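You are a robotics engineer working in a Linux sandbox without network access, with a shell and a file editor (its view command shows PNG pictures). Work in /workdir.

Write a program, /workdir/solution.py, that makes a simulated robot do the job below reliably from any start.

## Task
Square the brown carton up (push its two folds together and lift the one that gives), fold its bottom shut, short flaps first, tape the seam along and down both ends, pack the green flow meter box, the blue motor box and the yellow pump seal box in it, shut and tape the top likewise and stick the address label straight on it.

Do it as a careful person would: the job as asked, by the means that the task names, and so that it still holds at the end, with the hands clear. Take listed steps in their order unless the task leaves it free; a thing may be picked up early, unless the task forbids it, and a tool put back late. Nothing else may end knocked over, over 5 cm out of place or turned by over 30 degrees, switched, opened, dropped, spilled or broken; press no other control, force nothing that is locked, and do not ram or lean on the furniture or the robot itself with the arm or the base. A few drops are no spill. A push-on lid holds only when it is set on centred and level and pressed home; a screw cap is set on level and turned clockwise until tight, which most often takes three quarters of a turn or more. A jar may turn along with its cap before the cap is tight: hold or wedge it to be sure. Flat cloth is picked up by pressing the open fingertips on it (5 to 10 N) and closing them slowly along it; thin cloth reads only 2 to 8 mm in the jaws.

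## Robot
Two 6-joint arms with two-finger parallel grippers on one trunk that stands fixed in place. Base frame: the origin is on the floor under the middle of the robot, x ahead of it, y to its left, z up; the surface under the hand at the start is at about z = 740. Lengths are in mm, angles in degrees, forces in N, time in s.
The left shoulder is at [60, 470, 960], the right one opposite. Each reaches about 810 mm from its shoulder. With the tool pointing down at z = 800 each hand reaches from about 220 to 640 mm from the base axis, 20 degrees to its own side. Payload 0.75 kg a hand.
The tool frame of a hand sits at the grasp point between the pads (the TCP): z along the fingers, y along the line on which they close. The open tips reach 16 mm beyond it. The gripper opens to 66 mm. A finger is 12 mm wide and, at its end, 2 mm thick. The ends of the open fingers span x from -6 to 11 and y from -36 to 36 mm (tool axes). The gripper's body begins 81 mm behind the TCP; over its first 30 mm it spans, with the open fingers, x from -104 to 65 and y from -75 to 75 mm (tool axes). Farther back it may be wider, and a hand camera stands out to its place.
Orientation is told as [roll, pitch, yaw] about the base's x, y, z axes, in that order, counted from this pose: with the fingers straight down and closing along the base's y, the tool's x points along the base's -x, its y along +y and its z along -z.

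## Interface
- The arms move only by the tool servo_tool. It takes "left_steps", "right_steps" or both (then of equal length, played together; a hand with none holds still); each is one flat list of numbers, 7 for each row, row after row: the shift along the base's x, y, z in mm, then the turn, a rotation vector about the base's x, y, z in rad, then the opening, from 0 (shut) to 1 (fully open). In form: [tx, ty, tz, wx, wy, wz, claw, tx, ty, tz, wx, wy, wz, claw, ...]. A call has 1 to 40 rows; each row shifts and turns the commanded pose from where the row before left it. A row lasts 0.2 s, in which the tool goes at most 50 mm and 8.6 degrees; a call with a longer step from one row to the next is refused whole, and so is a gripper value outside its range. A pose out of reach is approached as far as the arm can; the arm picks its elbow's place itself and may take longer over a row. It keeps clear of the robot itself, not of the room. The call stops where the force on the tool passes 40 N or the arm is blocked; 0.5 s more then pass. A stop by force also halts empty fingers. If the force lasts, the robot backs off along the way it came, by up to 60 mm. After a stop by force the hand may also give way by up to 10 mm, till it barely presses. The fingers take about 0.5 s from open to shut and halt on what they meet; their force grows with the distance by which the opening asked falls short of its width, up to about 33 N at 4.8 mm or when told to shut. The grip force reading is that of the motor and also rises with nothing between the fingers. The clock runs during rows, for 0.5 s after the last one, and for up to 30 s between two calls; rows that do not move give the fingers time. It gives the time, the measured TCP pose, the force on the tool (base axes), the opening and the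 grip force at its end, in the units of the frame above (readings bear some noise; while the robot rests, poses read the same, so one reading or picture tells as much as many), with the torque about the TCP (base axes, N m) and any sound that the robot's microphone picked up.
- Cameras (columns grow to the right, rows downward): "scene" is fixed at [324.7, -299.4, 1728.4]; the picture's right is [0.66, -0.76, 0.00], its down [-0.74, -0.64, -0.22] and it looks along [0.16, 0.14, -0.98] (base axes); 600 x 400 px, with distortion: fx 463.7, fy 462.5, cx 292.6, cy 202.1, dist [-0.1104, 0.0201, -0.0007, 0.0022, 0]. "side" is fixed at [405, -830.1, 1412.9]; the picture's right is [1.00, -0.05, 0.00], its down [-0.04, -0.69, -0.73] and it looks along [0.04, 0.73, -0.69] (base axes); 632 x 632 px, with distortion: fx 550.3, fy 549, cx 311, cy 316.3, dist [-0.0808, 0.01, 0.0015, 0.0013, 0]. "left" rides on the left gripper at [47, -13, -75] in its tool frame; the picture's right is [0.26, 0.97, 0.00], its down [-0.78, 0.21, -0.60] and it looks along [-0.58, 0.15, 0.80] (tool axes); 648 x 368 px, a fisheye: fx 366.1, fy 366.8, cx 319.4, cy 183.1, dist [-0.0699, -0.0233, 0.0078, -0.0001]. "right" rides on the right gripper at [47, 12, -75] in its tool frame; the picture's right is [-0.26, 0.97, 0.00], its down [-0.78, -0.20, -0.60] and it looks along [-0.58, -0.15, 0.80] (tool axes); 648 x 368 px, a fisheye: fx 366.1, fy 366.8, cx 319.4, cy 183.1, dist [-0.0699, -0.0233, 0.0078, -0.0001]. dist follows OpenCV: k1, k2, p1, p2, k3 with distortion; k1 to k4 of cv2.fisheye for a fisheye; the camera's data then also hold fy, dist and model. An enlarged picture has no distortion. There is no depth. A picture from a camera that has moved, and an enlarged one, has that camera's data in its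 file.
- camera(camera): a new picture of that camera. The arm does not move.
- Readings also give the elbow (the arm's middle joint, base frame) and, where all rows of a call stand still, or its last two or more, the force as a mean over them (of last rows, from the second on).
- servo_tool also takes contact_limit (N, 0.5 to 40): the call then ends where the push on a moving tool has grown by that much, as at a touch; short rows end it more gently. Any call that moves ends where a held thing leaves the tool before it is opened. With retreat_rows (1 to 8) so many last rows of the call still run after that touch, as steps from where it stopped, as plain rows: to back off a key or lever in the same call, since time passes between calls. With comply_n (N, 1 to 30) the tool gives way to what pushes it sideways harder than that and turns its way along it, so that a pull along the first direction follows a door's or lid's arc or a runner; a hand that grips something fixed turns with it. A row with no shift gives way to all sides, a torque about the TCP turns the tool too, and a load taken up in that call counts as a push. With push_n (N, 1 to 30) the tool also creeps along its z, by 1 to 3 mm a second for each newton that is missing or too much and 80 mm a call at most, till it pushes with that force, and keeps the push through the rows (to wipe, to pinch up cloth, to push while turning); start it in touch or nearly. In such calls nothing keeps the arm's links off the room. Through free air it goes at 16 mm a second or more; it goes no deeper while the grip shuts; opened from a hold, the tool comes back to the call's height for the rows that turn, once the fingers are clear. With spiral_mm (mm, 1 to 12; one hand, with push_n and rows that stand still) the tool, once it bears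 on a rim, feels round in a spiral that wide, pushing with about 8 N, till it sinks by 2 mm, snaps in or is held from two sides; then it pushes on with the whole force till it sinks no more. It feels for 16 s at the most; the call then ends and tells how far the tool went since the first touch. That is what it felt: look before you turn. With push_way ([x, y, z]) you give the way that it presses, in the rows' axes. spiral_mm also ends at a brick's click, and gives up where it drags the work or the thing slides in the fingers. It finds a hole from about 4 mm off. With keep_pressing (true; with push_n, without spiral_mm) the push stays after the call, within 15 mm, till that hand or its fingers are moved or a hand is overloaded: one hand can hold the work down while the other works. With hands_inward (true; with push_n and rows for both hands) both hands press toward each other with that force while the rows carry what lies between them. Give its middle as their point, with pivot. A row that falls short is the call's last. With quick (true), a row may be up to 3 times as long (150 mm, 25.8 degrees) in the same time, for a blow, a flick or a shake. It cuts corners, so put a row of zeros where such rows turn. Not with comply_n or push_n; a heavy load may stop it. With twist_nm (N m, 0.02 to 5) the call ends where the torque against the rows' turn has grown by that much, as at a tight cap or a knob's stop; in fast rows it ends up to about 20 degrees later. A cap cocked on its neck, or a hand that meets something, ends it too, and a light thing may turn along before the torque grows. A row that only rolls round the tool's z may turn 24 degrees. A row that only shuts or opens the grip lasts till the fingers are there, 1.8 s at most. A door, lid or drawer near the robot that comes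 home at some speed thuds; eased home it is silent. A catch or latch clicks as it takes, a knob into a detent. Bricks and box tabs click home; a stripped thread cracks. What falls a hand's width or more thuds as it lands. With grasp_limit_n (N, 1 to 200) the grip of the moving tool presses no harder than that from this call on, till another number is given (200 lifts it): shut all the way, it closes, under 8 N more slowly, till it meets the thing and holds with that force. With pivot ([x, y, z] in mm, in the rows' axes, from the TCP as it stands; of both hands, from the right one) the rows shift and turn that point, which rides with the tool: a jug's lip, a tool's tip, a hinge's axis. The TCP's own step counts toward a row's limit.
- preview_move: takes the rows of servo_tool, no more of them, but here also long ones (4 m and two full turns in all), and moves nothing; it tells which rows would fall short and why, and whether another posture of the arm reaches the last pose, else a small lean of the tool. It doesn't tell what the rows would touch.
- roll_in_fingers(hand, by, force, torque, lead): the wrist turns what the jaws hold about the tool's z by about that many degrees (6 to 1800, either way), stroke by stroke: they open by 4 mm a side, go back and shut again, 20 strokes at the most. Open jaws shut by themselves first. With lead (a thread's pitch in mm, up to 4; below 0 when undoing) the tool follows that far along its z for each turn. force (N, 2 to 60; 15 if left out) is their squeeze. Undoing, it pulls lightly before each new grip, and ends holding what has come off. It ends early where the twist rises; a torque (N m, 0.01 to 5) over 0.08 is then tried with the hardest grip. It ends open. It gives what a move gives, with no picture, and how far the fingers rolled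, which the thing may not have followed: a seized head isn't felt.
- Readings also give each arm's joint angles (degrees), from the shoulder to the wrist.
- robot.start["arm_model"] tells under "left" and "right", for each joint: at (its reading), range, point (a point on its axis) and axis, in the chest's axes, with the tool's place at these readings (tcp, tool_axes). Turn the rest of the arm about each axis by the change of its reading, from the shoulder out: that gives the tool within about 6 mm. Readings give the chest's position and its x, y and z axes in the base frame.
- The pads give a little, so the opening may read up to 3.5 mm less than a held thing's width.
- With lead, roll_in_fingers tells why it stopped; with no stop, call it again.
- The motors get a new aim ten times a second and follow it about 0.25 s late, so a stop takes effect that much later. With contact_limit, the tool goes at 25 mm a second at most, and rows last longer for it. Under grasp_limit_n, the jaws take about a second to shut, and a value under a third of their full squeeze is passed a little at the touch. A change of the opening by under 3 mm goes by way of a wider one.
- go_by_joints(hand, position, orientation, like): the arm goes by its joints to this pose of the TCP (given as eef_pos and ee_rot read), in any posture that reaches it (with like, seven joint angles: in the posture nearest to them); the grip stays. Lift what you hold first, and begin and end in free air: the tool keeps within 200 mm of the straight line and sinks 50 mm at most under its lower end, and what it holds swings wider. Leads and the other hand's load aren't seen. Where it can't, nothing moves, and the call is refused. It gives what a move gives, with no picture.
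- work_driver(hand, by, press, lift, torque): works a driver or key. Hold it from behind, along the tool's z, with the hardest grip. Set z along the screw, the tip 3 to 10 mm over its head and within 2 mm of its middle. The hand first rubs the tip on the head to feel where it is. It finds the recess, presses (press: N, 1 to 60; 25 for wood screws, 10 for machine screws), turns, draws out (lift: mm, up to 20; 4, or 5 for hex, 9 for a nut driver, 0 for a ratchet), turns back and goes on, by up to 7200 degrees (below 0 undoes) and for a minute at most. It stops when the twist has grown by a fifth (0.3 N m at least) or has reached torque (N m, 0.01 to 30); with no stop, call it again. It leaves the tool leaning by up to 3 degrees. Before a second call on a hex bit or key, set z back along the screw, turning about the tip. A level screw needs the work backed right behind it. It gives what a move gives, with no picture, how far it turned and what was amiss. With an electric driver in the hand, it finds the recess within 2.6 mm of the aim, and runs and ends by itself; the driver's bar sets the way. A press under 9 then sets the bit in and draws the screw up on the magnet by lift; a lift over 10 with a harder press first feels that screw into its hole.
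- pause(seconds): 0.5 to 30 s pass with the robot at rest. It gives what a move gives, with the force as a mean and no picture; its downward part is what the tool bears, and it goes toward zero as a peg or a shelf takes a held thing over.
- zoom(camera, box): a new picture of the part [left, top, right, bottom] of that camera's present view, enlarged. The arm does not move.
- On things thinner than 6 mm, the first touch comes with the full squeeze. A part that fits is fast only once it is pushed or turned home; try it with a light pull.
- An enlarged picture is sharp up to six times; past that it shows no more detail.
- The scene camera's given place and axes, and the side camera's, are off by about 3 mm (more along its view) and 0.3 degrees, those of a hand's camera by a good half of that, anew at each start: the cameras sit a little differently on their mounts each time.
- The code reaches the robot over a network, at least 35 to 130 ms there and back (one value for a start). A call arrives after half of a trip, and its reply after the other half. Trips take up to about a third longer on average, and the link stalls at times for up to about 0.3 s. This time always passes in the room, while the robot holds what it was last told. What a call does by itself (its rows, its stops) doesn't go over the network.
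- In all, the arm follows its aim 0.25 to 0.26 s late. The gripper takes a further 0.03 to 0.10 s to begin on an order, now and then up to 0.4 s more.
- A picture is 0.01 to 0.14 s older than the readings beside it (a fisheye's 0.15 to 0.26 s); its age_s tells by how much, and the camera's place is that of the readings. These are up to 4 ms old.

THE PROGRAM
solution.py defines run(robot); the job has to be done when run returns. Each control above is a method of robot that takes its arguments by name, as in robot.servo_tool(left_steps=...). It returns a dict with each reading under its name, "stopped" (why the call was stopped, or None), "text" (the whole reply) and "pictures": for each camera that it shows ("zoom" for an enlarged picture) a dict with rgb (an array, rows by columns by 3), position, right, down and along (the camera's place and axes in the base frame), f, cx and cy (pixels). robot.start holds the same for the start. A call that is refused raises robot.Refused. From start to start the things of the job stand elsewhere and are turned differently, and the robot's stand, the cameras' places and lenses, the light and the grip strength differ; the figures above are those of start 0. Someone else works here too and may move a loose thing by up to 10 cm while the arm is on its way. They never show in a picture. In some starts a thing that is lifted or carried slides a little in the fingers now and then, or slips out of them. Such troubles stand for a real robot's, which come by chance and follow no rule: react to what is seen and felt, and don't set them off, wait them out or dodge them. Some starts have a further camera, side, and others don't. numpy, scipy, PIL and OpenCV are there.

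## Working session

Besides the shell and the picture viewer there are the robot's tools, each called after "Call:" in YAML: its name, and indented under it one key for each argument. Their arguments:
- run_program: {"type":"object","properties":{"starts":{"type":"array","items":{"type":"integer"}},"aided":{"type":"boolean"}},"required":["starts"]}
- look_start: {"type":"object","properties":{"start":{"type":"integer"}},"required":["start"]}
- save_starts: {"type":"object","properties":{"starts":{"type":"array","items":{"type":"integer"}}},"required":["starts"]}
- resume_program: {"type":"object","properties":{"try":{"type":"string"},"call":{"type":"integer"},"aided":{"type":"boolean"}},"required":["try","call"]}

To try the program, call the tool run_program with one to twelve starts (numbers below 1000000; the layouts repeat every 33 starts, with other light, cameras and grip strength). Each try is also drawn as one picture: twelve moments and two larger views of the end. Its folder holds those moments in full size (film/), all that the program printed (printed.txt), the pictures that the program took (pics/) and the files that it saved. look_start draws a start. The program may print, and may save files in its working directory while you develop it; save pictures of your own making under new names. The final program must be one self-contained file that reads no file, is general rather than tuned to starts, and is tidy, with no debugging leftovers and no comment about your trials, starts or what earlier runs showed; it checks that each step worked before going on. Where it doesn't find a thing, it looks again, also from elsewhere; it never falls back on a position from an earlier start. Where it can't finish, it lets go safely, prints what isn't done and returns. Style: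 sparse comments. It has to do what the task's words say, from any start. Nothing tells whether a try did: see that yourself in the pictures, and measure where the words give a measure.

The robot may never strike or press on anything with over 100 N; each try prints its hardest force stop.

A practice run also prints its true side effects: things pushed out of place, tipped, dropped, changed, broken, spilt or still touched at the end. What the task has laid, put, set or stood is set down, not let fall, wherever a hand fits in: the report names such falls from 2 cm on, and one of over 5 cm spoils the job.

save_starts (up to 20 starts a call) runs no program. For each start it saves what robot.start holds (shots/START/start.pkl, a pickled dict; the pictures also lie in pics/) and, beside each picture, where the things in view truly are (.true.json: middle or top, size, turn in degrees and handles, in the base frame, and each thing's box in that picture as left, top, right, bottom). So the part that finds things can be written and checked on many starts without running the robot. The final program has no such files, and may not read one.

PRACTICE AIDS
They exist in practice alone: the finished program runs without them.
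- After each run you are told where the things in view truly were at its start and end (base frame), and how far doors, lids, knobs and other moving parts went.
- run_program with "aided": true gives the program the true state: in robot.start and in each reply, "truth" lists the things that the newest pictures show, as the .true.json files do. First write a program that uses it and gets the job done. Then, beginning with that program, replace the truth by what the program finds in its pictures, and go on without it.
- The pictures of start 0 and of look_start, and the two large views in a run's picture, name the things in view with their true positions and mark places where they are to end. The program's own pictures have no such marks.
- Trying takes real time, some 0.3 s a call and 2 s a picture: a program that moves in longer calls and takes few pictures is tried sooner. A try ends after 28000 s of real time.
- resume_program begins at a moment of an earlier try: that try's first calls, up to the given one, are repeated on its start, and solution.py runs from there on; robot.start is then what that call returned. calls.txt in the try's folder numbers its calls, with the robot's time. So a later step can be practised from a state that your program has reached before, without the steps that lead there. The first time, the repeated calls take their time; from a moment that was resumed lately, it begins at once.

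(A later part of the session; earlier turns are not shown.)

```bash
cd /workdir; cat src/j_label.py src/k_job.py; cat dev.py; cat devsol.py; grep -n "def see_gun" -A16 main_080.py
```

```text
# ---------------------------------------------------------------- the label

LABEL_PLACE = Pose((3, 30, TOP))
PINCH = Pose((15 - LABEL[0] / 2, 0, 0))     # where the fingertips hold the label


def label_pinch(place, hold, out=0, up=0, width=None, tilt=22):
    """Fingers above and below the label's near end; hold gives their turn from its length and which is on top."""
    way = turn(Z, hold[0]) @ place.u
    return tips(place(*PINCH.p) + Z * up - way * out, axes(way * cos(tilt) - Z * sin(tilt), Z * hold[1]), width)


def dab(place, u, v, up=0, force=0, width=0):
    R = down(place.yaw + 90, 22) if width else down(place.yaw + 116, 36)
    return tips(place(u, v, 3 + up), R, width, -Z * force)


class Labeller(Taper):
    def lay_label(self, pose):
        self.label = pose
        self.things["label"] = Block(pose, (*LABEL, 4))
        self.things["feeder"] = Block(pose @ Pose((33, 0, -37.5)), (120, 122, 75))

    def find_label(self):
        self.lay_label(self.search(lambda views: find_label(self.masked(views)), self.label.p, "the label"))

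    def label_hold(self):
        """The way to pinch the label that leaves the hand most room, at the feeder and over the carton."""
        def room(hold):
            taking = [label_pinch(self.label, hold, *at) for at in ((0, 0), (45, 4), (85, 25), (85, 110))]
            laying = [label_pinch(self.carton @ LABEL_PLACE, hold, 0, up, tilt=30) for up in (8, 90)]
            return min(14, *(self.fits(self.left, aim.pose, self.obstacles("label", "feeder", *also), 26)
                             for aims, also in ((taking, []), (laying, ["carton"])) for aim in aims))

        return max(itertools.product((0, -12, 12, -24, 24, -36, -48, -60, -72), (1, -1)), key=room)

    def take_label(self):
        left = self.left
        self.find_label()
        label, hold = self.label, self.label_hold()
        self.send(left, label_pinch(label, hold, 45, 4, 26))
        self.fly(left, label_pinch(label, hold, 30, 4), within=2)
        self.go(left, label_pinch(label, hold), speed=40)
        self.grip(left, 0)
        del self.things["label"]
        self.held[left] = "label", hold
        self.go(left, [label_pinch(label, hold, 20, 6), label_pinch(label, hold, 85, 25)], speed=40)
        self.fly(left, label_pinch(label, hold, 85, 110))

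    def label_in_hand(self, hold):
        """How the label is shifted and turned about the pinch, or None if the fingers are empty."""
        pinch = level(*self.left.tip, heading(self.left.pose.w) - hold[0])

        def model(x):
            pose = pinch @ level(x[0], x[1], 0, x[2]) @ Pose(NONE, turn(Y, x[3])) @ PINCH.inverse()
            return [(pose.world(cuboid((*LABEL, 0))[:1]), "white")]

        views = self.look()
        for guesses in ([(0, 0, 0, 39)], [(u, 0, yaw, 39) for u in (0, 10) for yaw in (-30, -15, 15, 30)]):
            found = best_fit(views, model, guesses, (6, 8, 10, 4))
            if found.share > 0.55 and found.length > 140:
                return level(*found.x[:2], 0, found.x[2] * (abs(found.x[2]) > 6))
        return None

    def lay_on(self, place, hold, shift):
        """Lowers the label's free end on the carton; the right hand pins it while the left lets go."""
        left, right = self.both
        held = place @ PINCH @ shift.inverse() @ PINCH.inverse()

        def pinch(*at):
            return label_pinch(held, hold, *at, tilt=30)

        self.approach(right=dab(place, 30, -60, 70))
        self.fly(left, pinch(-12, 55), within=2)
        self.go(left, [pinch(-10, 42), pinch(-3, 22), pinch(0, 8)], speed=35)
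        self.fly(right, [dab(place, 25, 0, 50), dab(place, 25, 0, 20)], within=3)
        self.go(right, [dab(place, 25, 0), dab(place, 25, 0, 0, 5)], speed=40)
        self.go(left, pinch(0, 11, 10))
        self.release(left, 10)
        self.go(left, pinch(30, 14), speed=30)
        self.fly(left, pinch(70, 50))
        self.fly(right, dab(place, 25, 0, 30))

    def stuck_label(self):
        """The label's pose on the carton, or None."""
        guesses = [(*self.carton(0, v, TOP), self.carton.yaw + yaw) for v in (30, 0) for yaw in (0, -25, 25)]
        for views in each_and_all(self.look()):
            found = best_fit(views, label_model, guesses, (15, 15, 0.5, 10))
            if found.share > 0.6 and found.length > 200:
                return level(*found.x)
        return None

    def smooth(self, place):
        for width, v in ((22, 0), (22, 26), (JAW, 26), (JAW, 0), (JAW, -26), (22, -26)):
            self.fly(self.right, dab(place, 0, v, 18, 0, width))
            self.go(self.right, [dab(place, 0, v, 0, 0, width), dab(place, 0, v, 0, 6, width)], speed=40)
            self.fly(self.right, dab(place, 0, v, 18, 0, width))
        self.fly(self.right, dab(place, 0, 0, 80, 0, 22))

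    def stick_label(self):
        left = self.left
        for _ in range(4):
            if left not in self.held:
                self.settle()
                label = "label" not in self.things and self.stuck_label()
                if label:
                    self.send(self.right, dab(label, 0, 0, 60, 0, 22))
                    self.smooth(label)
                    self.rest()
                    return
                self.take_label()
            hold = self.held[left][1]
            self.send(left, label_pinch(self.carton @ LABEL_PLACE, hold, 0, 90, tilt=30))
            self.see_carton()
            shift = self.label_in_hand(hold)
            if shift:
                self.lay_on(self.carton @ LABEL_PLACE, hold, shift)
            else:
                self.release(left, 26)
        raise Trouble("the label does not get on the carton")

# ---------------------------------------------------------------- the job

class Job(Labeller):
    def __init__(self, robot):
        super().__init__(robot)
        self.held, self.carton, self.shear, self.pushed, self.strips = {}, None, 0.0, set(), []
        self.gun_home = self.last_carried = None

    def survey(self):
        self.things["unknown"] = Block(Pose((500, 0, TABLE + 40)), (600, 2000, 80))
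        self.rest()
        flat = self.search(lambda views: find_flat(self.steepest(views)), vec(430, -200, TABLE), "the carton")
        views = self.look()
        boxes = {colour: box for colour in BOXES for box in [find_box(self.steepest(views), colour)] if box}
        middle = (level(flat[0], flat[1], TABLE, flat[2]) @ MIDDLE).p
        tours = {arm: self.outlooks(arm, middle + Y * (70 - 30 * arm.side), 7) for arm in self.both}
        for stops in zip(*tours.values()):
            self.sweep({arm: self.route(arm, q) for arm, q in zip(tours, stops)})
            self.wait(0.5)
            views += [self.view(hand) for hand in HANDS]
        self.rest()
        now = self.search(lambda some: find_flat(self.steepest(some)), middle, "the carton")
        again = self.steepest(self.look())
        shifts = [norm(box.pose.p - (find_box(again, c, box) or box).pose.p) for c, box in boxes.items()]
        if max(shifts + [norm(now[:2] - flat[:2])]) > 10:
            raise Trouble("something has moved")
        found = self.calibrate(views, flat, boxes)
        if not found:
            raise Trouble("the cameras' pictures do not agree")
        self.base, self.angle = level(*found.x[:2], TABLE, found.x[2]), FLAT
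        self.see_lying(FLAT)
        self.lay_gun(self.search(find_gun, vec(440, -580, TABLE), "the tape gun"))
        self.lay_label(self.search(find_label, vec(540, 130, FEEDER_TOP), "the label"))
        views = self.look()
        for colour in BOXES:
            self.see_box(colour, views)
        del self.things["unknown"]

    def pack_all(self):
        self.settle()
        for _ in range(3):
            if max(self.flaps[::2]) > -18:
                self.splay()
                self.settle()
        self.pack()

    def recover(self):
        """Takes the hands back from wherever they stopped, and sets down what they hold."""
        for arm, (name, _) in list(self.held.items()):
            if name == "carton" and arm.width > 0.5:
                self.go(arm, Aim(arm.pose - Z * 25, None, -Z * 2), speed=40)
            if name == "carton" or name != "label" and arm.width < 8:
                self.lose(arm, 40)
                if name == "gun":
                    self.lay_gun(level(*arm.pose.p[:2], TABLE + 29, 0))
        for arm in self.both:
            if arm.pose.p[2] < self.skyline() + 40 and np.abs(arm.joints - REST).max() > 4:
                back = arm.lean(arm.pose @ Pose(-Z * 30) + Z * 15)
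                self.fly(arm, [Aim(back), Aim(arm.lean(back + Z * 80))], speed=80)
        for arm in self.both + self.both[:1]:
            with contextlib.suppress(Trouble):
                if arm not in self.held:
                    self.rest(arm)
        for arm, (name, _) in list(self.held.items()):
            if name == "gun":
                self.put_gun()
            elif name in BOXES:
                self.put(arm, self.origin, JAW)
        self.rest()

    def give_up(self):
        if self.held.get(self.left, [""])[0] == "label":
            self.send(self.left, label_pinch(self.label, self.held[self.left][1], 10, 40))
            self.go(self.left, label_pinch(self.label, self.held[self.left][1], 10, 8), speed=40)
            self.release(self.left, 26)
        self.recover()

    def attempt(self, step):
        """Runs the step, and again after a trouble. Gives the last trouble, or None."""
        for _ in range(5):
            try:
                return step()
            except Exception as error:
                trouble = error
            for _ in range(2):
                    self.recover()
                    break
        return trouble

    def steps(self):
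        return [("finding the things", self.survey), ("squaring the carton", self.square_up),
                ("standing it up", self.stand_up), ("shutting the bottom", self.shut), ("taping the bottom", self.tape),
                ("turning the carton over", self.turn_over), ("packing", self.pack_all), ("shutting the top", self.shut),
                ("taping the top", self.tape), ("sticking the label on", self.stick_label)]


def run(robot):
    job = Job(robot)
    steps = job.steps()
    for i, (_, step) in enumerate(steps):
        trouble = job.attempt(step)
        if trouble:
                job.give_up()
            print("Stopped: %s. Not done: %s." % (trouble, ", ".join(name for name, _ in steps[i:])))
            return
import sys,os,glob,pickle,time,traceback
sys.path.insert(0,'/workdir')
os.environ.setdefault('OMP_NUM_THREADS','1')
import numpy as np, cv2
import main
from main import *
np.set_printoptions(precision=1,suppress=True,linewidth=200)
def I(v): return ' '.join('%.0f'%x for x in np.ravel(v))
def log(*a):
    with open('log.txt','a') as f: print(*a,file=f)
class Proxy:
    def __init__(s,r): s.r=r; s.n=0; s.last=r.start; s.truth={}; s.fresh={}; s.t=r.start['t']; s.hook=None
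    def __getattr__(s,k):
        if k in('Refused','start'): return getattr(s.r,k)
        def f(**kw):
            s.n+=1; o=getattr(s.r,k)(**kw)
            if 'left_width' in o: s.last=o; s.t=o['t']
            s.fresh={t['name'].replace('brown carton ','').replace('brown carton','C'):t for t in o.get('truth',[])}; s.truth.update(s.fresh)
            return o
        return f
def key(L): return np.array([L['t'],*L['left_eef_pos'],*L['right_eef_pos']])
def slim(v):
    w=copy.copy(v); w.maps={}; w.hue=w.strength=w.light=None; w.clear=v.clear.astype(np.uint8); return w
def fat(w):
    v=View(w.name,w.data,w.grey); v.__dict__.update({k:x for k,x in w.__dict__.items() if x is not None and k!='maps'}); v.clear=w.clear.astype(np.float32); return v
def true_gun(T,w):
    g=T['red tape gun']; d=unit(np.array(g['centre'])-g['handles'][0]); z=unit(w-d*(w@d)); x=turn(z,-10.4)@d
    return Pose(g['centre'],np.column_stack([x,np.cross(z,x),z]))
class DevMixin:
    quiet=False
    def tstr(s):
        T=s.robot.fresh; o=[]
        if 'C' in T and 'back wall' in T:
            c=(np.array(T['C']['centre'])+T['back wall']['centre'])/2; o.append(f"c {I(c)} y{T['C']['yaw']:.0f} t{T['C']['tilt']}")
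        elif 'C' in T: o.append(f"C {I(T['C']['centre'])} y{T['C']['yaw']:.0f}")
        for k in sorted(T):
            if 'now' in T[k] and (('flap' in k and abs(T[k]['now'])>2) or k=='left wall'): o.append(''.join(w[0] for w in k.split()[:2])+'=%.0f'%T[k]['now'])
        if 'red tape gun' in T and s.right in s.held and s.held[s.right][0]=='gun' and 'C' in T and 'back wall' in T and T['red tape gun']['tilt']>60:
            B=level(*c,wrap(T['C']['yaw']+30,180)-30); E=s.right.pose@s.held[s.right][1].pose; G=true_gun(T,E.w)
            f=lambda G,B:I([*(B.local(G(*ROLLER))-(0,0,TOP)),np.degrees(np.arctan2(G.u@B.u,-G.u[2])),np.degrees(np.arcsin(G.w[2]))])
            o=[x for x in o if not x.endswith('=90') and x[:2]!='lw']+['G',f(G,B),'est',f(E,s.carton)]
        for k in T:
            if 'label' in k and 'feeder' not in k and s.left in s.held and s.held[s.left][0]=='label': o=[x for x in o if not x.endswith('=90') and x[:2]!='lw']+['LB',I(T[k]['centre']),'y%.0f t%.0f'%(T[k]['yaw'],T[k]['tilt'])]
        return ' '.join(o)
    def play(s,tracks,**o):
        goal={a:a.fk(t[-1][0]) for a,t in tracks.items()}
        if s.robot.t-getattr(s,'t0',0)>330: raise SystemError('stage too long')
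        try: ok=super().play(tracks,**o)
        finally:
            st=sys._getframe(1)
            while st.f_back and st.f_code.co_name in('move','go','glide','fly','sweep','travel','send','grip','touch','rest','play'): st=st.f_back
            log(f"#{s.robot.n} {s.robot.t:.0f}s {st.f_code.co_name}:{st.f_lineno}",*[f"{a.hand[0].upper()} {I(goal[a].p)} e {I(a.pose.p-goal[a].p)} r{norm(between(goal[a].R,a.pose.R)):.0f} w{a.width:.0f} f{norm(vec(*s.robot.last[a.hand+'_force'])):.0f}"+(f" F {I(tracks[a][-1][2])}" if norm(tracks[a][-1][2]) else '')+' |' for a in tracks],s.tstr(),'STOP '+s.robot.last['stopped'][:150] if s.robot.last['stopped'] else '',*re.findall('heard.*',s.robot.last['text']))
        return ok
    def view(s,name):
        v=super().view(name); os.makedirs('views',exist_ok=True)
        v.est=dict(carton=s.carton,flaps=getattr(s,'flaps',None),right=s.right.pose,left=s.left.pose,held={a.hand:h for a,h in s.held.items()})
        pickle.dump((slim(v),s.robot.fresh),open(f'views/{s.robot.n:03d}_{name}.pkl','wb')); return v
    def fit_carton(s,views):
        t=time.process_time(); f,p=super().fit_carton(views); log('  fit',sys._getframe(1).f_code.co_name,'%.2f %.0f'%(f.share,f.length),I(f.x),'%.1fs'%(time.process_time()-t),'|',s.tstr()); return f,p
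    def see_lying(s,*a):
        super().see_lying(*a); log('  lying',I([*s.base.p[:2],s.base.yaw,s.angle]),'|',s.tstr())
    def unrolled(s):
        r=super().unrolled(); log('  rips',r); return r
    def see_gun(s):
        s.nsee=getattr(s,'nsee',0)+1; f=sys._getframe(1)
        if getattr(s,'inject','')==('top' if s.upright else 'bottom') and s.carton.local(s.right.pose(*s.right.nose))[2]<TOP-30:
            s.inject=''; s.grip(s.right,27); s.wait(.5); s.grip(s.right,0); log('INJECTED')
        r=super().see_gun(); log('  see_gun %.0f'%r,s.tstr()); return r
    def label_in_hand(s,h):
        r=super().label_in_hand(h); log('  label in hand',r and I([*r.p,r.yaw])); return r
    def stuck_label(s):
        r=super().stuck_label(); log('  stuck label',r and I([*s.carton.local(r.p),r.yaw-s.carton.yaw])); return r
    def uncovered(s,*a):
        r=super().uncovered(*a); r and log('  uncovered',a[0]); return r
    def taped(s,*a,**k):
        r=super().taped(*a,**k); log('  taped',r); return r
    def lay_strip(s):
        r=super().lay_strip(); log('  stuck',r); return r
    def mark(s,name):
        s.wait(.5); r=s.robot; s.robot=None
        pickle.dump((s.__dict__,r.n,name),open('/workdir/st/'+'_'.join('%.1f'%x for x in key(r.last))+'.pk2','wb')); s.robot=r
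        s.t0=r.t; log('MARK',name,r.n,'t %.0f'%r.t)
    @classmethod
    def begin(cls,robot):
        r=Proxy(robot)
        if robot.start['t']==0:
            s=cls(r)
            for l in open('/workdir/inject.txt'):
                k,what=l.split()
                if norm(vec(*pickle.load(open(f'/workdir/shots/{k}/start.pkl','rb'))['left_eef_pos'])-robot.start['left_eef_pos'])<1: s.inject=what
            return s,None
        f=min(glob.glob('/workdir/st/*.pk2'),key=lambda f:np.abs(np.array([float(x) for x in os.path.basename(f)[:-4].split('_')])-key(robot.start)).sum())
        s=cls.__new__(cls); s.__dict__,r.n,name=pickle.load(open(f,'rb')); s.robot=r; s.__dict__.setdefault('gun_home',None); s.__dict__.setdefault('last_carried',None); s.__dict__.setdefault('strips',[]); s.__dict__.setdefault('pushed',{'long','short'}); s.t0=r.t; s.carton and s.stand(s.carton,s.flaps); log('RESUME',name,f,key(robot.start)); return s,name
def views_of(run,lo=0,hi=999):
    V=[]; T={}
    for f in sorted(glob.glob(f'/workdir/runs/{run}/views/*.pkl')):
        if lo<=int(os.path.basename(f)[:3])<=hi:
            w,t=pickle.load(open(f,'rb')); v=fat(w); v.n=int(os.path.basename(f)[:3]); v.truth=t; V.append(v); T.update(t)
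    return V,T
def draw(v,M=(),box=None,rad=200,size=400,mask=True):
    im=v.data['rgb'][:,:,::-1].copy(); k=1; o=np.zeros(2)
    if mask: im[v.clear<.5]=(im[v.clear<.5]*.6+(70,0,0)).astype(np.uint8)
    if box is not None:
        c=v.project(np.array([box],float))[0]; r=rad*v.data['f']/norm(np.array(box)-v.pose.p); k=size/(2*r); o=c-r
        im=cv2.warpAffine(im,np.array([[k,0,-k*o[0]],[0,k,-k*o[1]]]),(size,size),flags=cv2.INTER_CUBIC)
    for Q,_ in M:
        for poly in v.project(rims(Q)).reshape(len(Q),-1,2): cv2.polylines(im,[((poly-o)*k*8).astype(np.int32)],True,(255,0,255),1,cv2.LINE_AA,3)
    return im
from lib import sheet
import sys; sys.path.insert(0,'/workdir')
from dev import *
STOP=open('/workdir/stop.txt').read().strip()
TRIES=3
NAMES='survey square stand shut1 tape1 flip pack shut2 tape2 label'.split()
class D(DevMixin,Job):
    def attempt(s,step):
        n=[]
        def f():
            try: return step()
            except (Trouble,s.robot.Refused) as e:
                w=[f'{x.name}:{x.lineno}' for x in traceback.extract_tb(e.__traceback__)][1:5]
                log('TROUBLE',repr(e)[:200],*w); print('%.0fs'%s.robot.t,str(e)[:90],w[1:3]); s.look(); n.append(1)
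                if len(n)>=TRIES: raise SystemError('enough')
                raise
        return super().attempt(f)
def run(robot):
    s,name=D.begin(robot); S=[f for _,f in s.steps()]
    for n,f in list(zip(NAMES,S))[NAMES.index(name)+1 if name else 0:]:
        try: bad=s.attempt(f)
        except Exception as e:
            log(traceback.format_exc()); print(n,repr(e)[:200],[f.lineno for f in traceback.extract_tb(e.__traceback__)][1:6]); s.look(); return
        if bad: print('GAVE UP',n); log('GAVE UP',n); return
        s.mark(n)
        if n==STOP: s.look(); return
1793:    def see_gun(self):
1794-        """Finds from the left hand's picture how the gun sits in the right."""
1795-        grasp = self.held[self.right][1].pose.inverse()
1796-
1797-        def pose(x):
1798-            return self.right.pose @ grasp.inverse() @ Pose(grasp.p) @ nudge(x) @ Pose(-grasp.p)
1799-
1800-        found = fit([self.view("left")], lambda x: gun_model(pose(x)), np.zeros(6), (7, 1, 3, 1.2, 6, 0.6),
1801-                    (40, 28, 18, 12, 7, 4, 4))
1802-        if found.share > 0.35 and found.length > 120:
1803-            self.hold_gun(pose(found.x).inverse() @ self.right.pose)
1804-
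1805-    def put_gun(self):
1806-        arm, pose = self.right, self.gun_taken
1807-        self.send(arm, Aim(pose + Z * 60), speed=170)
1808-        self.fly(arm, Aim(pose + Z * 25), within=3)
1809-        self.go(arm, Aim(pose + Z * 14), speed=40)
```

```bash
cd /workdir; cat src/f_boxes.py
```

```text
# ---------------------------------------------------------------- the small boxes

SLOTS = {"green": (48, 41), "blue": (-34, 41), "yellow": (38, -41)}     # in the carton, along and across its seam
FLOOR = 4 - SHORT_HINGE
SHARED = Block(Pose((300, 20, TABLE)), (190, 420, 200))                 # where both hands reach
Carry = namedtuple("Carry", "arm grasp place opening")


def grasps(size):
    """Tool poses, in a box's own frame, that hold it by two sides near its top."""
    for yaw, (along, across) in zip((0, 90, 180, 270), (size[:2], size[1::-1]) * 2):
        for pitch, back in itertools.product((6, 14, 22, 30, 38, 46), np.arange(0, along / 2 - 15, 13)):
            if across < JAW - 10:
                yield tips(vec(-back * cos(yaw), -back * sin(yaw), size[2] / 2 - 17), down(yaw, pitch)).pose


def pitch_of(grasp):
    return float(np.degrees(np.arccos(-grasp.w[2])))


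def girth(box, grasp):
    return float(np.abs(grasp.v) @ box.size)


class Packer(Eyes):
    @property
    def upright(self):
        return self.carton.p[2] < TABLE + 2 * LONG_HINGE

    def masked(self, views):
        """The views, with what the standing carton covers left out."""
        quads = [] if self.carton is None else self.carton.world(carton(0, self.flaps, [None if self.upright else 0] * 4))
        for view, quad in itertools.product(views, quads):
            if np.cross(quad[3] - quad[0], quad[1] - quad[0]) @ (view.pose.p - quad[0]) > 0 or quad[2, 2] < TABLE + 3:
                view.hide(quad)
        return views

    def see_box(self, colour, views):
        near = self.things.pop(colour, None)
        where = near.pose.p if near else vec(420, 100, TABLE)

        def finder(some):
            return find_box(self.masked(some), colour, near)

        try:
            near = finder(views) or self.search(finder, where, "the %s box" % colour)
        finally:
            self.things.update({colour: near} if near else {})
        return near

    def options(self, arm, colour, box=None, blocks=None):
        """The grasps that the hand has room for, each with its merit."""
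        box, blocks = box or self.things[colour], blocks or self.obstacles(colour)
        found = [(min(self.fits(arm, box.pose @ grasp + Z * up, blocks) for up in (0, 35)), grasp)
                 for grasp in grasps(box.size)]
        return [(min(gap, 12) - abs(pitch_of(grasp) - 20) / 8 - norm(grasp(0, 0, TIP)[:2]) / 12, grasp)
                for gap, grasp in found if gap > -2]

    def gettable(self, colour, box, *without):
        """Whether the left hand gets at the box there once the carton stands."""
        blocks = self.obstacles(colour, *without) + [self.work_block()]
        return any(merit > 2 for merit, _ in self.options(self.left, colour, box, blocks))

    def pressing(self, arm, points, width, name):
        """Aims that keep the fingertips on a thing as they go through these points, as far as the hand gets."""
        best = []
        for tilt, swing in ((8, 0), (16, 0), (24, 0), (32, 0), (32, 25), (42, 30), (42, -30), (42, 0), (52, 35), (52, -35)):
            aims = []
            for point in points:
                aim = tips(point, down(heading(point - arm.shoulder) + swing * arm.side, tilt), width)
                if min(self.fits(arm, aim.pose + Z * up, self.obstacles(name), width) for up in (0, 40)) < 5:
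                    break
                aims.append(aim)
            best = max(best, aims, key=len)
        return best

    def slide(self, ways, force):
        """Presses the fingertips on a thing and takes it along their ways."""
        def aims(i, up=0, press=0):
            return {hand: Aim(way[i].pose + Z * up, way[i].width, -Z * press) for hand, way in ways.items()}

        self.glide(**aims(0, 15), within=3)
        self.move(**series([aims(0), aims(0, 0, force)]), speed=60)
        pulls = {hand: [Aim(b.pose, b.width, force * (0.4 * shift / max(norm(shift), 3) - Z))
                        for a, b in zip(way, way[1:]) for shift in [b.pose.p - a.pose.p]] for hand, way in ways.items()}
        self.move(**pulls, speed=60, rate=20)
        self.move(**aims(-1, 0, force * 0.8))
        self.glide(**series([aims(-1, 3), aims(-1, 50)]))

    def pull(self, colour):
        """Slides a box that no hand can grip to where one can. False if there is no such way."""
        box, blocks = self.things[colour], self.obstacles(colour)
        need = min(8, clearance(box.points(), blocks) - 1)
        for length, way in itertools.product((60, 90, 120, 40), (180, 160, 200, 140, 220, 120, 240, 90, 270)):
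            path = [Block(box.pose + turn(Z, way) @ X * d, box.size) for d in np.linspace(0, length, 5)]
            if min(clearance(b.points(), blocks) for b in path) < need or path[-1].pose.p[0] < EDGE + 50:
                continue
            if all(any(self.options(arm, colour, b) for arm in self.both) for b in path[-2:]):
                for arm in self.both:
                    aims = self.pressing(arm, [b.pose(0, 0, b.size[2] / 2 + 3) for b in path], 0, colour)
                    if len(aims) == len(path):
                        self.send(arm, Aim(aims[0].pose + Z * 40, 0))
                        if norm(self.see_box(colour, self.look()).pose.p - box.pose.p) < 8:
                            self.slide({arm.hand: aims}, 5)
                            self.things[colour] = path[-1]
                        self.rest(arm)
                        return True
        return False

    def plan_parking(self, colour, zones, for_right=False):
        """A move that takes the box out of the zones; the next one to be packed, to where the right hand gets at it."""
        box, blocks = self.things[colour], self.obstacles(colour)
        ways = sorted(((score, arm, grasp) for arm in self.both for score, grasp in self.options(arm, colour)),
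                      key=lambda way: -way[0])
        handy = [grasp for grasp in grasps(box.size) if 20 < pitch_of(grasp) < 32 and norm(grasp(0, 0, TIP)[:2]) < 1]
        later = blocks + [self.work_block()]
        first = for_right or self.carton is None and colour == next(iter(SLOTS))
        spots = []
        for x, y in itertools.product(np.arange(EDGE + 30, 590, 18), np.arange(-100, 335, 18)):
            for twist in (0, -20, 20):
                place = level(x, y, box.pose.p[2], heading(vec(x, y, 0) - self.right.shoulder) + twist)
                points = Block(place, box.size).points()
                gap = clearance(points, blocks[2:])
                if gap > 14:
                    cost = norm(place.p - box.pose.p) + abs(twist) + 4000 * (clearance(points, zones) < 0)
                    cost += 0 if for_right else 40 * max(0, 28 - gap)
                    if first:
                        cost += 3 * max(0, EDGE + 66 - x)
                        room = max(self.fits(self.right, place @ grasp, later) for grasp in handy)
                        cost += 1000 if room < 12 else 8 * max(0, 25 - room)
                    spots.append((cost + 500 * (not first and SHARED.gap(points) < 0), place))
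        for cost, spot in sorted(spots, key=lambda s: s[0]):
            if for_right and cost >= 1000:
                break
            for (_, arm, grasp), twist in itertools.product(ways, (0, 180, 90, 270) if box.size[0] < JAW else (0, 180)):
                place = spot @ level(0, 0, 0, twist)
                if min(self.fits(arm, place @ grasp + Z * up, blocks) for up in (0, 50)) > 8:
                    parked = Block(place, box.size)
                    if (for_right or self.gettable(colour, parked) if cost < 4000
                            else arm is self.right and self.options(self.left, colour, parked)):
                        return Carry(arm, grasp, place, JAW)
                    break
        return None

    def free_slot(self, colour):
        """The box's own place in the carton, or the freest one if another box has come to lie there."""
        others = [self.things[c] for c in BOXES if c != colour and self.packed(c)]

        def room(slot):
            there = Block(self.carton @ Pose((*slot, FLOOR + 20)), self.things[colour].size)
            return min([0] + [other.gap(there.points()) + 6 for other in others])

        u, v = SLOTS[colour]
        return max([(u * a * k, v * b) for k in (1, 1.25) for a in (1, -1) for b in (1, -1)], key=room)

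    def plan_packing(self, colour):
        box, (u, v) = self.things[colour], self.free_slot(colour)
        blocks = self.obstacles(colour, "carton")[2:] + panels(self.carton, self.flaps)
        best = (-1e3, None)
        for score, grasp in self.options(self.right, colour):
            opening, facing = girth(box, grasp) + 9, heading(grasp.w * np.sign(u))
            for du, dv, roll, lean in itertools.product((-6, 0, 6), (-5, 0, 5), (14, 20), (22, 26, 30)):
                dip = (pitch_of(grasp) - lean) * np.sign(u)
                if abs(dip) > 13:
                    continue
                R = turn(X, roll * np.sign(v)) @ turn(Y, dip) @ turn(Z, -facing)
                place = self.carton @ Pose((u + du, v + dv, FLOOR + np.abs(R[2]) @ box.size / 2), R)
                gap = min(self.fits(self.right, place @ grasp + Z * up, blocks, opening) for up in (0, 30))
                gap = min(gap, clearance(Block(place, box.size).points(), blocks), 9)
                merit = gap + score / 3 - abs(dip) / 6 + dv * np.sign(v) / 4
                if gap > -4 and merit > best[0]:
                    best = (merit, Carry(self.right, grasp, place, opening))
        return best[1]

    def pick(self, colour, arm, grasp):
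        """Takes the box up. False if it was not where it had been seen, or did not come."""
        box = self.things[colour]
        pose = box.pose @ grasp
        back = -unit(pose.w * (1, 1, 0)) * (40 + 1.5 * pitch_of(grasp))
        hovers = [pose + Z * up + back * k for up in (65, 100, 150) for k in (1, 0.5, 0)]
        hover = max(hovers, key=lambda p: min(self.fits(arm, p, self.obstacles()), 18))
        self.send(arm, Aim(hover, JAW))
        views = self.look(arm)
        now = self.see_box(colour, views)
        if (now.size != box.size).any() or norm(now.pose.p - box.pose.p) > 12 or abs(now.pose.yaw - box.pose.yaw) % 345 > 10:
            return False
        now = self.things[colour] = find_box(views[-1:], colour, now, False) or now
        pose = now.pose @ grasp
        self.fly(arm, [Aim(Pose((*pose.p[:2], hover.p[2]), pose.R)), Aim(pose + Z * 30)], within=2.5)
        self.go(arm, Aim(pose), speed=70)
        if abs(self.grip(arm, 0) + 1.5 - girth(box, grasp)) > 5:
            self.grip(arm, JAW)
            self.fly(arm, Aim(pose + Z * 60))
            return False
        self.origin = self.things.pop(colour).pose
        arm.take_up(grasp.local(Block(Pose(NONE), box.size).points()))
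        self.held[arm] = colour, Block(grasp.inverse(), box.size)
        self.fly(arm, Aim(pose + Z * 35), speed=80)
        return True

    def put(self, arm, place, opening, height=35):
        colour, box = self.held[arm]
        pose = place @ box.pose.inverse()
        self.send(arm, Aim(pose + Z * height))
        self.fly(arm, Aim(pose + Z * min(height, 70)), within=2.5)
        self.go(arm, [Aim(pose + Z * 10), Aim(pose, None, -Z * 2)], speed=70)
        self.release(arm, opening)
        self.things[colour] = Block(level(*place.p[:2], box.size[2] / 2 + TABLE + 7 * (height > 50), place.yaw), box.size)
        self.fly(arm, [Aim(pose + Z * 30), Aim(pose + Z * max(height - 20, 60))], speed=100)

    def release(self, arm, opening):
        self.grip(arm, opening)
        self.held.pop(arm, None)
        arm.take_up()

    def lose(self, arm, opening):
        """Notes that what the hand held now lies somewhere under it."""
        name, load = self.held[arm]
        if name in BOXES:
            self.things[name] = Block(level(*arm.pose.p[:2], TABLE + load.size[2] / 2, 0), load.size)
        self.release(arm, opening)

    def carry(self, colour, plan, height=35):
        arm, self.last_carried = plan.arm, colour
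        try:
            if self.pick(colour, arm, plan.grasp):
                self.put(arm, plan.place, plan.opening, height)
        except Slipped:
            self.lose(arm, plan.opening)
            self.fly(arm, Aim(arm.lean(Pose((*arm.pose.p[:2], max(arm.pose.p[2], TABLE + height + 60)), arm.pose.R))))
        self.rest(arm)

    def first_parking(self, zones, but=None):
        colours = [c for c in BOXES if c != but and not self.packed(c) and (
            clearance(self.things[c].points(), zones) < -6
            or self.carton is None and not self.gettable(c, self.things[c], "carton", *BOXES))]
        plans = [(colour, plan) for colour in colours for plan in [self.plan_parking(colour, zones)] if plan]
        return colours, min(plans, key=lambda p: p[1].arm is self.right, default=None)

    def clear_space(self, zones):
        for _ in range(12):
            views = self.look()
            for colour in BOXES:
                self.see_box(colour, views)
            in_the_way, move = self.first_parking(zones)
            if not in_the_way:
                return
            stuck = [c for c in in_the_way if not any(self.options(arm, c) for arm in self.both)]
            if not move and any(map(self.pull, stuck)):
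                continue
            move = move or self.first_parking(zones + [SHARED])[1]
            if not move:
                break
            self.carry(*move)
        raise Trouble("the boxes stay in the way")

    def packed(self, colour):
        if self.carton is None:
            return False
        inside = np.abs(self.carton.local(self.things[colour].pose.p))
        return inside[0] < LONG and inside[1] < SHORT

    def packing_move(self, colour):
        """What to carry next, and how, to get this box into the carton; None if there is no way."""
        zones = [self.work_block()]
        plan = self.plan_packing(colour)
        if plan:
            return colour, plan, 190
        plan = self.plan_parking(colour, zones, for_right=True)
        if plan and norm((plan.place.p - self.things[colour].pose.p)[:2]) + abs(wrap(
                plan.place.yaw - self.things[colour].pose.yaw, 180)) > 12:
            return colour, plan
        hemmed = [] if self.options(self.left, colour) else [Block(self.things[colour].pose, (220, 220, 100))]
        return self.first_parking(zones + [SHARED] + hemmed, colour)[1]

    def pack(self):
        """The boxes in their order, unless a later one has to go first to make room."""
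        order = list(SLOTS)
        for _ in range(18):
            views = self.look()
            for colour in BOXES:
                if not self.packed(colour) or colour == self.last_carried:
                    self.see_box(colour, views)
            order = [colour for colour in dict.fromkeys(order + list(SLOTS)) if not self.packed(colour)]
            if not order:
                return
            move = self.packing_move(order[0])
            if move:
                self.carry(*move)
            elif self.options(self.left, order[0]) or not self.pull(order[0]):
                order = order[1:] + order[:1]
        raise Trouble("the boxes do not get into the carton")
```

```bash
cd /workdir; cat src/h_flaps.py
```

```text
# ---------------------------------------------------------------- the flaps

PIVOT = 23.0     # the carton is turned over about a line this far below the middle of its walls


def short_flap(box, side, angle, force=0, gap=0, up=0):
    """Shut fingertips on the near (side -1) or far (side 1) short flap."""
    inward, reach = -box.u * side, np.interp(angle, (0, 90, 140), (64, 56, 38))
    lean = np.interp(angle, (0, 60, 110), (-5, 5, 15)) if side > 0 else np.interp(angle, (90, 120), (25, 15))
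    normal = Z * sin(angle) - inward * cos(angle)
    point = box(LONG * side, 12 * side, SHORT_HINGE + up) + (inward * sin(angle) + Z * cos(angle)) * reach
    return tips(point + normal * (CARD + 2 + gap), turn(np.cross(inward, Z), lean) @ down(box.yaw + 90 * side, 14), 0,
                -normal * force)


def over_shorts(box, up, force=0):
    return tips(box(0, -23, SHORT_HINGE + up), down(box.yaw + 79, 8), JAW, -Z * force)


def flap_edge(box, side, angle, push=0, press=0, up=0, back=0):
    """The slanted side of level fingers on the edge of the left (side 1) or right (side -1) long flap."""
    R = down(box.yaw + (-56 if side > 0 else 116), np.interp(angle, (0, 45, 62), (98, 88, 78)))
    point = box(-36 * side, (SHORT + back - FLAP * sin(angle)) * side, LONG_HINGE + FLAP * cos(angle) + CARD * sin(angle) + up)
    return tips(point + R @ (-14, 0, 25), R, 0, -box.v * side * push - Z * press)


def long_flap(box, side, angle, push=0, press=0, gap=0, up=0, along=28):
    """Shut fingertips on the face of a long flap."""
    normal = box.v * side * cos(angle) + Z * sin(angle)
    point = box(-along * side, (SHORT - 62 * sin(angle)) * side, LONG_HINGE + 62 * cos(angle) + up) + normal * (CARD + 4 + gap)
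    R = down(box.yaw - 56, 47) if side > 0 else down(box.yaw + 95, 36)
    return tips(point, R, 0, -box.v * side * push - Z * press)


def on_longs(where, box, *step, **place):
    return dict(left=where(box, 1, *step, **place), right=where(box, -1, *step, **place))


def over_seam(box, up=0, width=None, force=0, aside=0):
    """A fingertip on either long flap."""
    return tips(box(-45, aside - 4, LONG_HINGE + CARD + 4 + up), down(box.yaw - 27, 42), width, -Z * force)


def beside_seam(box, up=0, force=0, aside=0):
    return tips(box(5, 52 + aside, LONG_HINGE + CARD + 4 + up), down(box.yaw - 66, 50), 20, -Z * force)


def inside_flap(box, side, angle, push=0, press=0, gap=0, up=0):
    """Shut fingers against the inner side of a long flap's edge."""
    R = down(box.yaw - 48, 42 + angle / 5) if side > 0 else down(box.yaw + 85, 30 + angle / 10)
    point = box(0, (SHORT + FLAP * sin(angle) - 13 - gap) * side, LONG_HINGE + FLAP * cos(angle) + up)
    return tips(point + R[:, 2] * 20, R, 0, box.v * side * push - Z * press)


def squeeze(box, angle, up, force=0, gap=0):
    """Both hands on the long walls: the left's shut tips are a pivot, the right's open ones turn the carton."""
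    roll, middle = turn(box.v, 25 - angle), box(0, 0, up - PIVOT)
    R = turn(roll @ box.u, -25 * cos(angle)) @ roll @ axes(box.v, box.u)
    return dict(left=tips(middle + box.v * (SHORT + CARD + 4 + gap), down(box.yaw - 60, 50), 0, -box.v * force),
                right=tips(middle - box.v * (SHORT + CARD + 2 + gap), R, JAW, box.v * force))


class Folder(Opener):
    def stand(self, pose, flaps):
        self.carton, self.flaps = pose, tuple(flaps)
        points = pose.local(pose.world(carton(0, flaps, (None,) * 4).reshape(-1, 3)))
        low, high = np.r_[points.min(0)[:2], TABLE - pose.p[2]], points.max(0)
        body = Block(pose @ Pose(Z * (low[2] + LONG_HINGE) / 2), (2 * END, 2 * (SHORT + CARD), LONG_HINGE - low[2]))
        self.things["carton"] = Cluster(pose @ Pose((low + high) / 2), high - low, panels(pose, flaps, True)[1::2] + [body])

    def fit_carton(self, views):
        """The best fit of the standing carton: where and as it was, else with other flaps, else in another place."""
        lower, height = ((90,) * 4, TABLE + TOP) if self.upright else ((0,) * 4, TABLE + LONG_HINGE + FLAP)

        def model(x):
            return [(level(x[0], x[1], height, x[2]).world(carton(x[3], x[4:], lower)), "brown")]

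        def fitted(guess):
            return fit(views, model, guess, (20, 20, 8, 2, 4, 4, 4, 4), (40, 28, 18, 12, 7, 4, 4))

        def better(old, guesses):
            new = max(map(fitted, guesses), key=lambda f: f.share, default=old)
            return new if new.share > old.share + 0.03 else old

        found = fitted((*self.carton.p[:2], self.carton.yaw, self.shear, *self.flaps))
        if found.share < 0.6:
            places = brown_places(views, height + 40, self.carton.yaw)
            found = better(found, [(*place, self.shear, *self.flaps) for place in places])
        rests = (-28, 0) if self.upright else (0, 30, 52)
        for flaps in ([4, 6], [4], [6], [5], [7]):
            pushed = ("short" if flaps[0] % 2 else "long") in self.pushed
            if found.share < 0.82 and (pushed or self.upright) and all(self.outlined(i - 4) for i in flaps):
                angles = (0, 80) if flaps[0] % 2 else rests
                found = better(found, [np.where(np.isin(range(8), flaps), angle, found.x) for angle in angles])
        return found, level(*found.x[:2], height, wrap(found.x[2] - SEAM, 180) + SEAM)

    def outlined(self, flap):
        """Whether the carton's outline tells this flap's angle. Over the carton's own bottom it doesn't."""
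        return flap % 2 == 0 and self.flaps[flap] < 16 if self.upright else min(self.flaps) < 88

    def uncovered(self, flap, views):
        """Whether a box shows where the flap should lie over it."""
        a, b, _, c = self.carton.world(carton(0, self.flaps, (None,) * 4)[2 * flap + 1])
        points = grid(np.arange(12, norm(b - a) - 12, 4), np.arange(8, FLAP - 12, 4), 1) @ vec(unit(b - a), unit(c - a), a)
        return (np.fmax.reduce([view.at(colour, points) for view in views for colour in BOXES]) > 0.5).sum() > 24

    def see_carton(self):
        def finder(views):
            found, pose = self.fit_carton(views)
            return (found.x, pose, views) if found.share > 0.62 and found.length > 300 else None

        x, pose, views = self.search(finder, self.carton.p, "the carton")
        flaps = [x[4 + i] if self.outlined(i) else self.flaps[i] for i in range(4)]
        self.shear = x[3]
        self.stand(pose, np.roll(flaps, 2 * (abs(wrap(pose.yaw - x[2])) > 90)))
        if self.upright:
            self.stand(pose, [0 if 25 < angle < 88 and self.uncovered(i, self.steepest(views)) else angle
                              for i, angle in enumerate(self.flaps)])

    def stand_up(self):
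        for _ in range(4):
            self.rest()
            if self.carton is not None:
                if self.fit_carton(self.look())[0].share > 0.66:
                    return
                self.carton = None
            self.square_up()
            self.lift_by_flap()
        raise Trouble("the carton does not stand")

    def approach(self, **aims):
        """Takes the hands to the carton, and makes sure that it is still there."""
        self.travel(**aims)
        found, pose = self.fit_carton(self.look())
        if found.length > 200 and (found.share < 0.5 or norm(pose.p - self.carton.p) > 14):
            raise Trouble("the carton has moved")

    def settle(self):
        """Looks at the carton with the hands at rest, and takes it to the work place if it has strayed."""
        for _ in range(3):
            self.rest()
            self.see_carton()
            box, up = self.carton, 2 * PIVOT * self.upright
            goal = Pose((*self.work.p[:2], box.p[2]), self.work.R)
            if norm(box.p - goal.p) < 22 and abs(box.yaw - goal.yaw) < 9:
                return
            self.approach(**squeeze(box, 184, up + 40, gap=60))
            self.glide(**squeeze(box, 184, up, gap=14), within=3)
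            self.move(**series([squeeze(box, 184, up), squeeze(box, 184, up, 11)]), speed=40)
            lift = 4 if self.upright else 18
            self.move(**series([squeeze(box.toward(goal, t), 184, up + lift, 11) for t in np.linspace(0, 1, 4)]), speed=35)
            self.move(**series([squeeze(goal, 184, up - 2, 11), squeeze(goal, 184, up)]), speed=40)
            self.glide(**series([squeeze(goal, 184, up, gap=15), squeeze(goal, 184, up + 30, gap=45)]), speed=80)
            self.stand(goal, self.flaps)
        raise Trouble("the carton does not stay at the work place")

    def fold_shorts(self):
        box, last = self.carton, 128 if self.upright else 140

        def both(angle, force=0, **place):
            return dict(left=short_flap(box, -1, angle, force, **place), right=short_flap(box, 1, angle, force, **place))

        self.approach(**both(0, gap=25, up=60))
        self.glide(**both(0, gap=18), within=3)
        self.pushed.add("short")
        for angle, force in ((0, 1.5), (15, 4), (35, 4.5), (60, 4.5), (90, 5), (115, 6), (last, 7)):
            self.move(**both(angle, force), speed=70)
        self.wait(6)
        self.move(**series([both(115, 2), both(90, gap=30)]), speed=100)
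        self.glide(**both(90, gap=115))
        self.stand(box, (self.flaps[0], 80, self.flaps[2], 80))

    def crease_longs(self):
        """Bends the long flaps in by their edges, the first while the right hand holds the short ones down."""
        box, (left, right) = self.carton, self.both
        steps = ((0, 0, 1), (8, 2.5, 4), (18, 2.5, 4), (30, 2, 4), (42, 2, 4), (52, 1.5, 4.5), (62, 1, 4.5))
        self.approach(left=flap_edge(box, 1, 0, up=50, back=30))
        self.send(right, over_shorts(box, 115))
        self.glide(flap_edge(box, 1, 0, up=15), over_shorts(box, 40), within=3)
        self.pushed.add("long")
        self.go(right, over_shorts(box, -1, 3), speed=60)
        for step in steps[:5]:
            self.go(left, flap_edge(box, 1, *step), speed=60)
        self.fly(right, [Aim(over_shorts(box, 115).pose - box.v * 10), Aim(over_shorts(box, 130).pose - box.v * 80)])
        for step in steps[5:]:
            self.go(left, flap_edge(box, 1, *step), speed=60)
        self.stand(box, (32, 86, *self.flaps[2:]))
        self.fly(right, [flap_edge(box, -1, 0, up=50, back=20), flap_edge(box, -1, 0, up=15)], within=3)
        for step in steps:
            self.go(right, flap_edge(box, -1, *step), speed=60)
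        self.wait(2)
        self.glide(**series([on_longs(flap_edge, box, 38, up=5), on_longs(flap_edge, box, 28, up=22, back=10),
                             on_longs(long_flap, box, 30, gap=35, up=25)]), speed=100)
        self.stand(box, (32, 86, 32, 86))

    def press_longs(self):
        box = self.carton
        self.glide(**on_longs(long_flap, box, 32, gap=15), within=3)
        for step in ((32, 1, 1), (44, 1.5, 2), (56, 2, 4), (68, 1.5, 6), (80, 1, 6.5), (90, 0, 7.5)):
            self.move(**on_longs(long_flap, box, *step), speed=60)
        self.wait(3)
        self.glide(**series([on_longs(long_flap, box, 65), on_longs(long_flap, box, 45, gap=25),
                             on_longs(long_flap, box, 30, gap=45, up=20)]), speed=90)
        self.stand(box, (52, 86, 52, 86))

    def shut(self):
        """Folds the short flaps, then the long ones, from whatever state they are in."""
        for _ in range(7):
            self.settle()
            longs, shorts = self.flaps[::2], self.flaps[1::2]
            if min(longs) > 42 and (min(shorts) > 50 or not self.upright):
                return
            if min(longs) < -14:
                self.unsplay()
            elif min(shorts) < 50 and max(longs) < 16:
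                self.fold_shorts()
            elif min(shorts) < 50 and self.upright:
                break
            elif min(longs) < 20:
                self.crease_longs()
                self.press_longs()
            else:
                self.approach(**on_longs(long_flap, self.carton, 30, gap=45, up=25))
                self.press_longs()
        raise Trouble("the flaps do not stay folded")

    def roll_over(self):
        box, drop = self.carton, FLAP - CARD - 2 * PIVOT
        self.approach(**squeeze(box, 0, 40, gap=60))
        self.glide(**squeeze(box, 0, 0, gap=14), within=3)
        self.move(**series([squeeze(box, 0, 0), squeeze(box, 0, 0, 12)]), speed=40)
        for angle, up in ((0, 25), (10, 50), (45, 66), (90, 66), (135, 58), (170, 28), (184, -8), (184, -drop - 2)):
            self.move(**squeeze(box, angle, up, 12), speed=45, rate=33)
        self.move(**squeeze(box, 184, -drop))
        self.glide(**series([squeeze(box, 184, -drop, gap=15), squeeze(box, 184, 0, gap=45)]), speed=80)
        self.shear = -self.shear
        self.stand(box + Z * (CARD - FLAP), (0, 0, 0, 0))

    def splay(self):
        """Bends the long flaps outward, so that a hand fits between them."""
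        box = self.carton

        def both(*step, **place):
            return on_longs(inside_flap, box, *step, **place)

        self.approach(**both(0, gap=10, up=55))
        self.glide(**both(0, gap=12), within=3)
        for step in ((0, 1, 0), (12, 4, 2), (28, 4, 3), (44, 3, 3), (52, 2.5, 3)):
            self.move(**both(*step), speed=60)
        self.glide(**series([both(28, gap=10), both(20, gap=10, up=60)]), speed=100)
        self.stand(box, (-28, 0, -28, 0))

    def unsplay(self):
        box = self.carton

        def both(*step, **place):
            return on_longs(long_flap, box, *step, along=0, **place)

        start = min(self.flaps[0], self.flaps[2])
        self.approach(**both(start, gap=45, up=20))
        self.glide(**both(start, gap=18), within=3)
        for step in ((start, 1), (-10, 3), (10, 3.5, 1)):
            self.move(**both(*step), speed=60)
        self.glide(**series([both(-5, gap=15), both(-5, gap=40, up=40)]), speed=100)
        self.stand(box, (0, 0, 0, 0))
```

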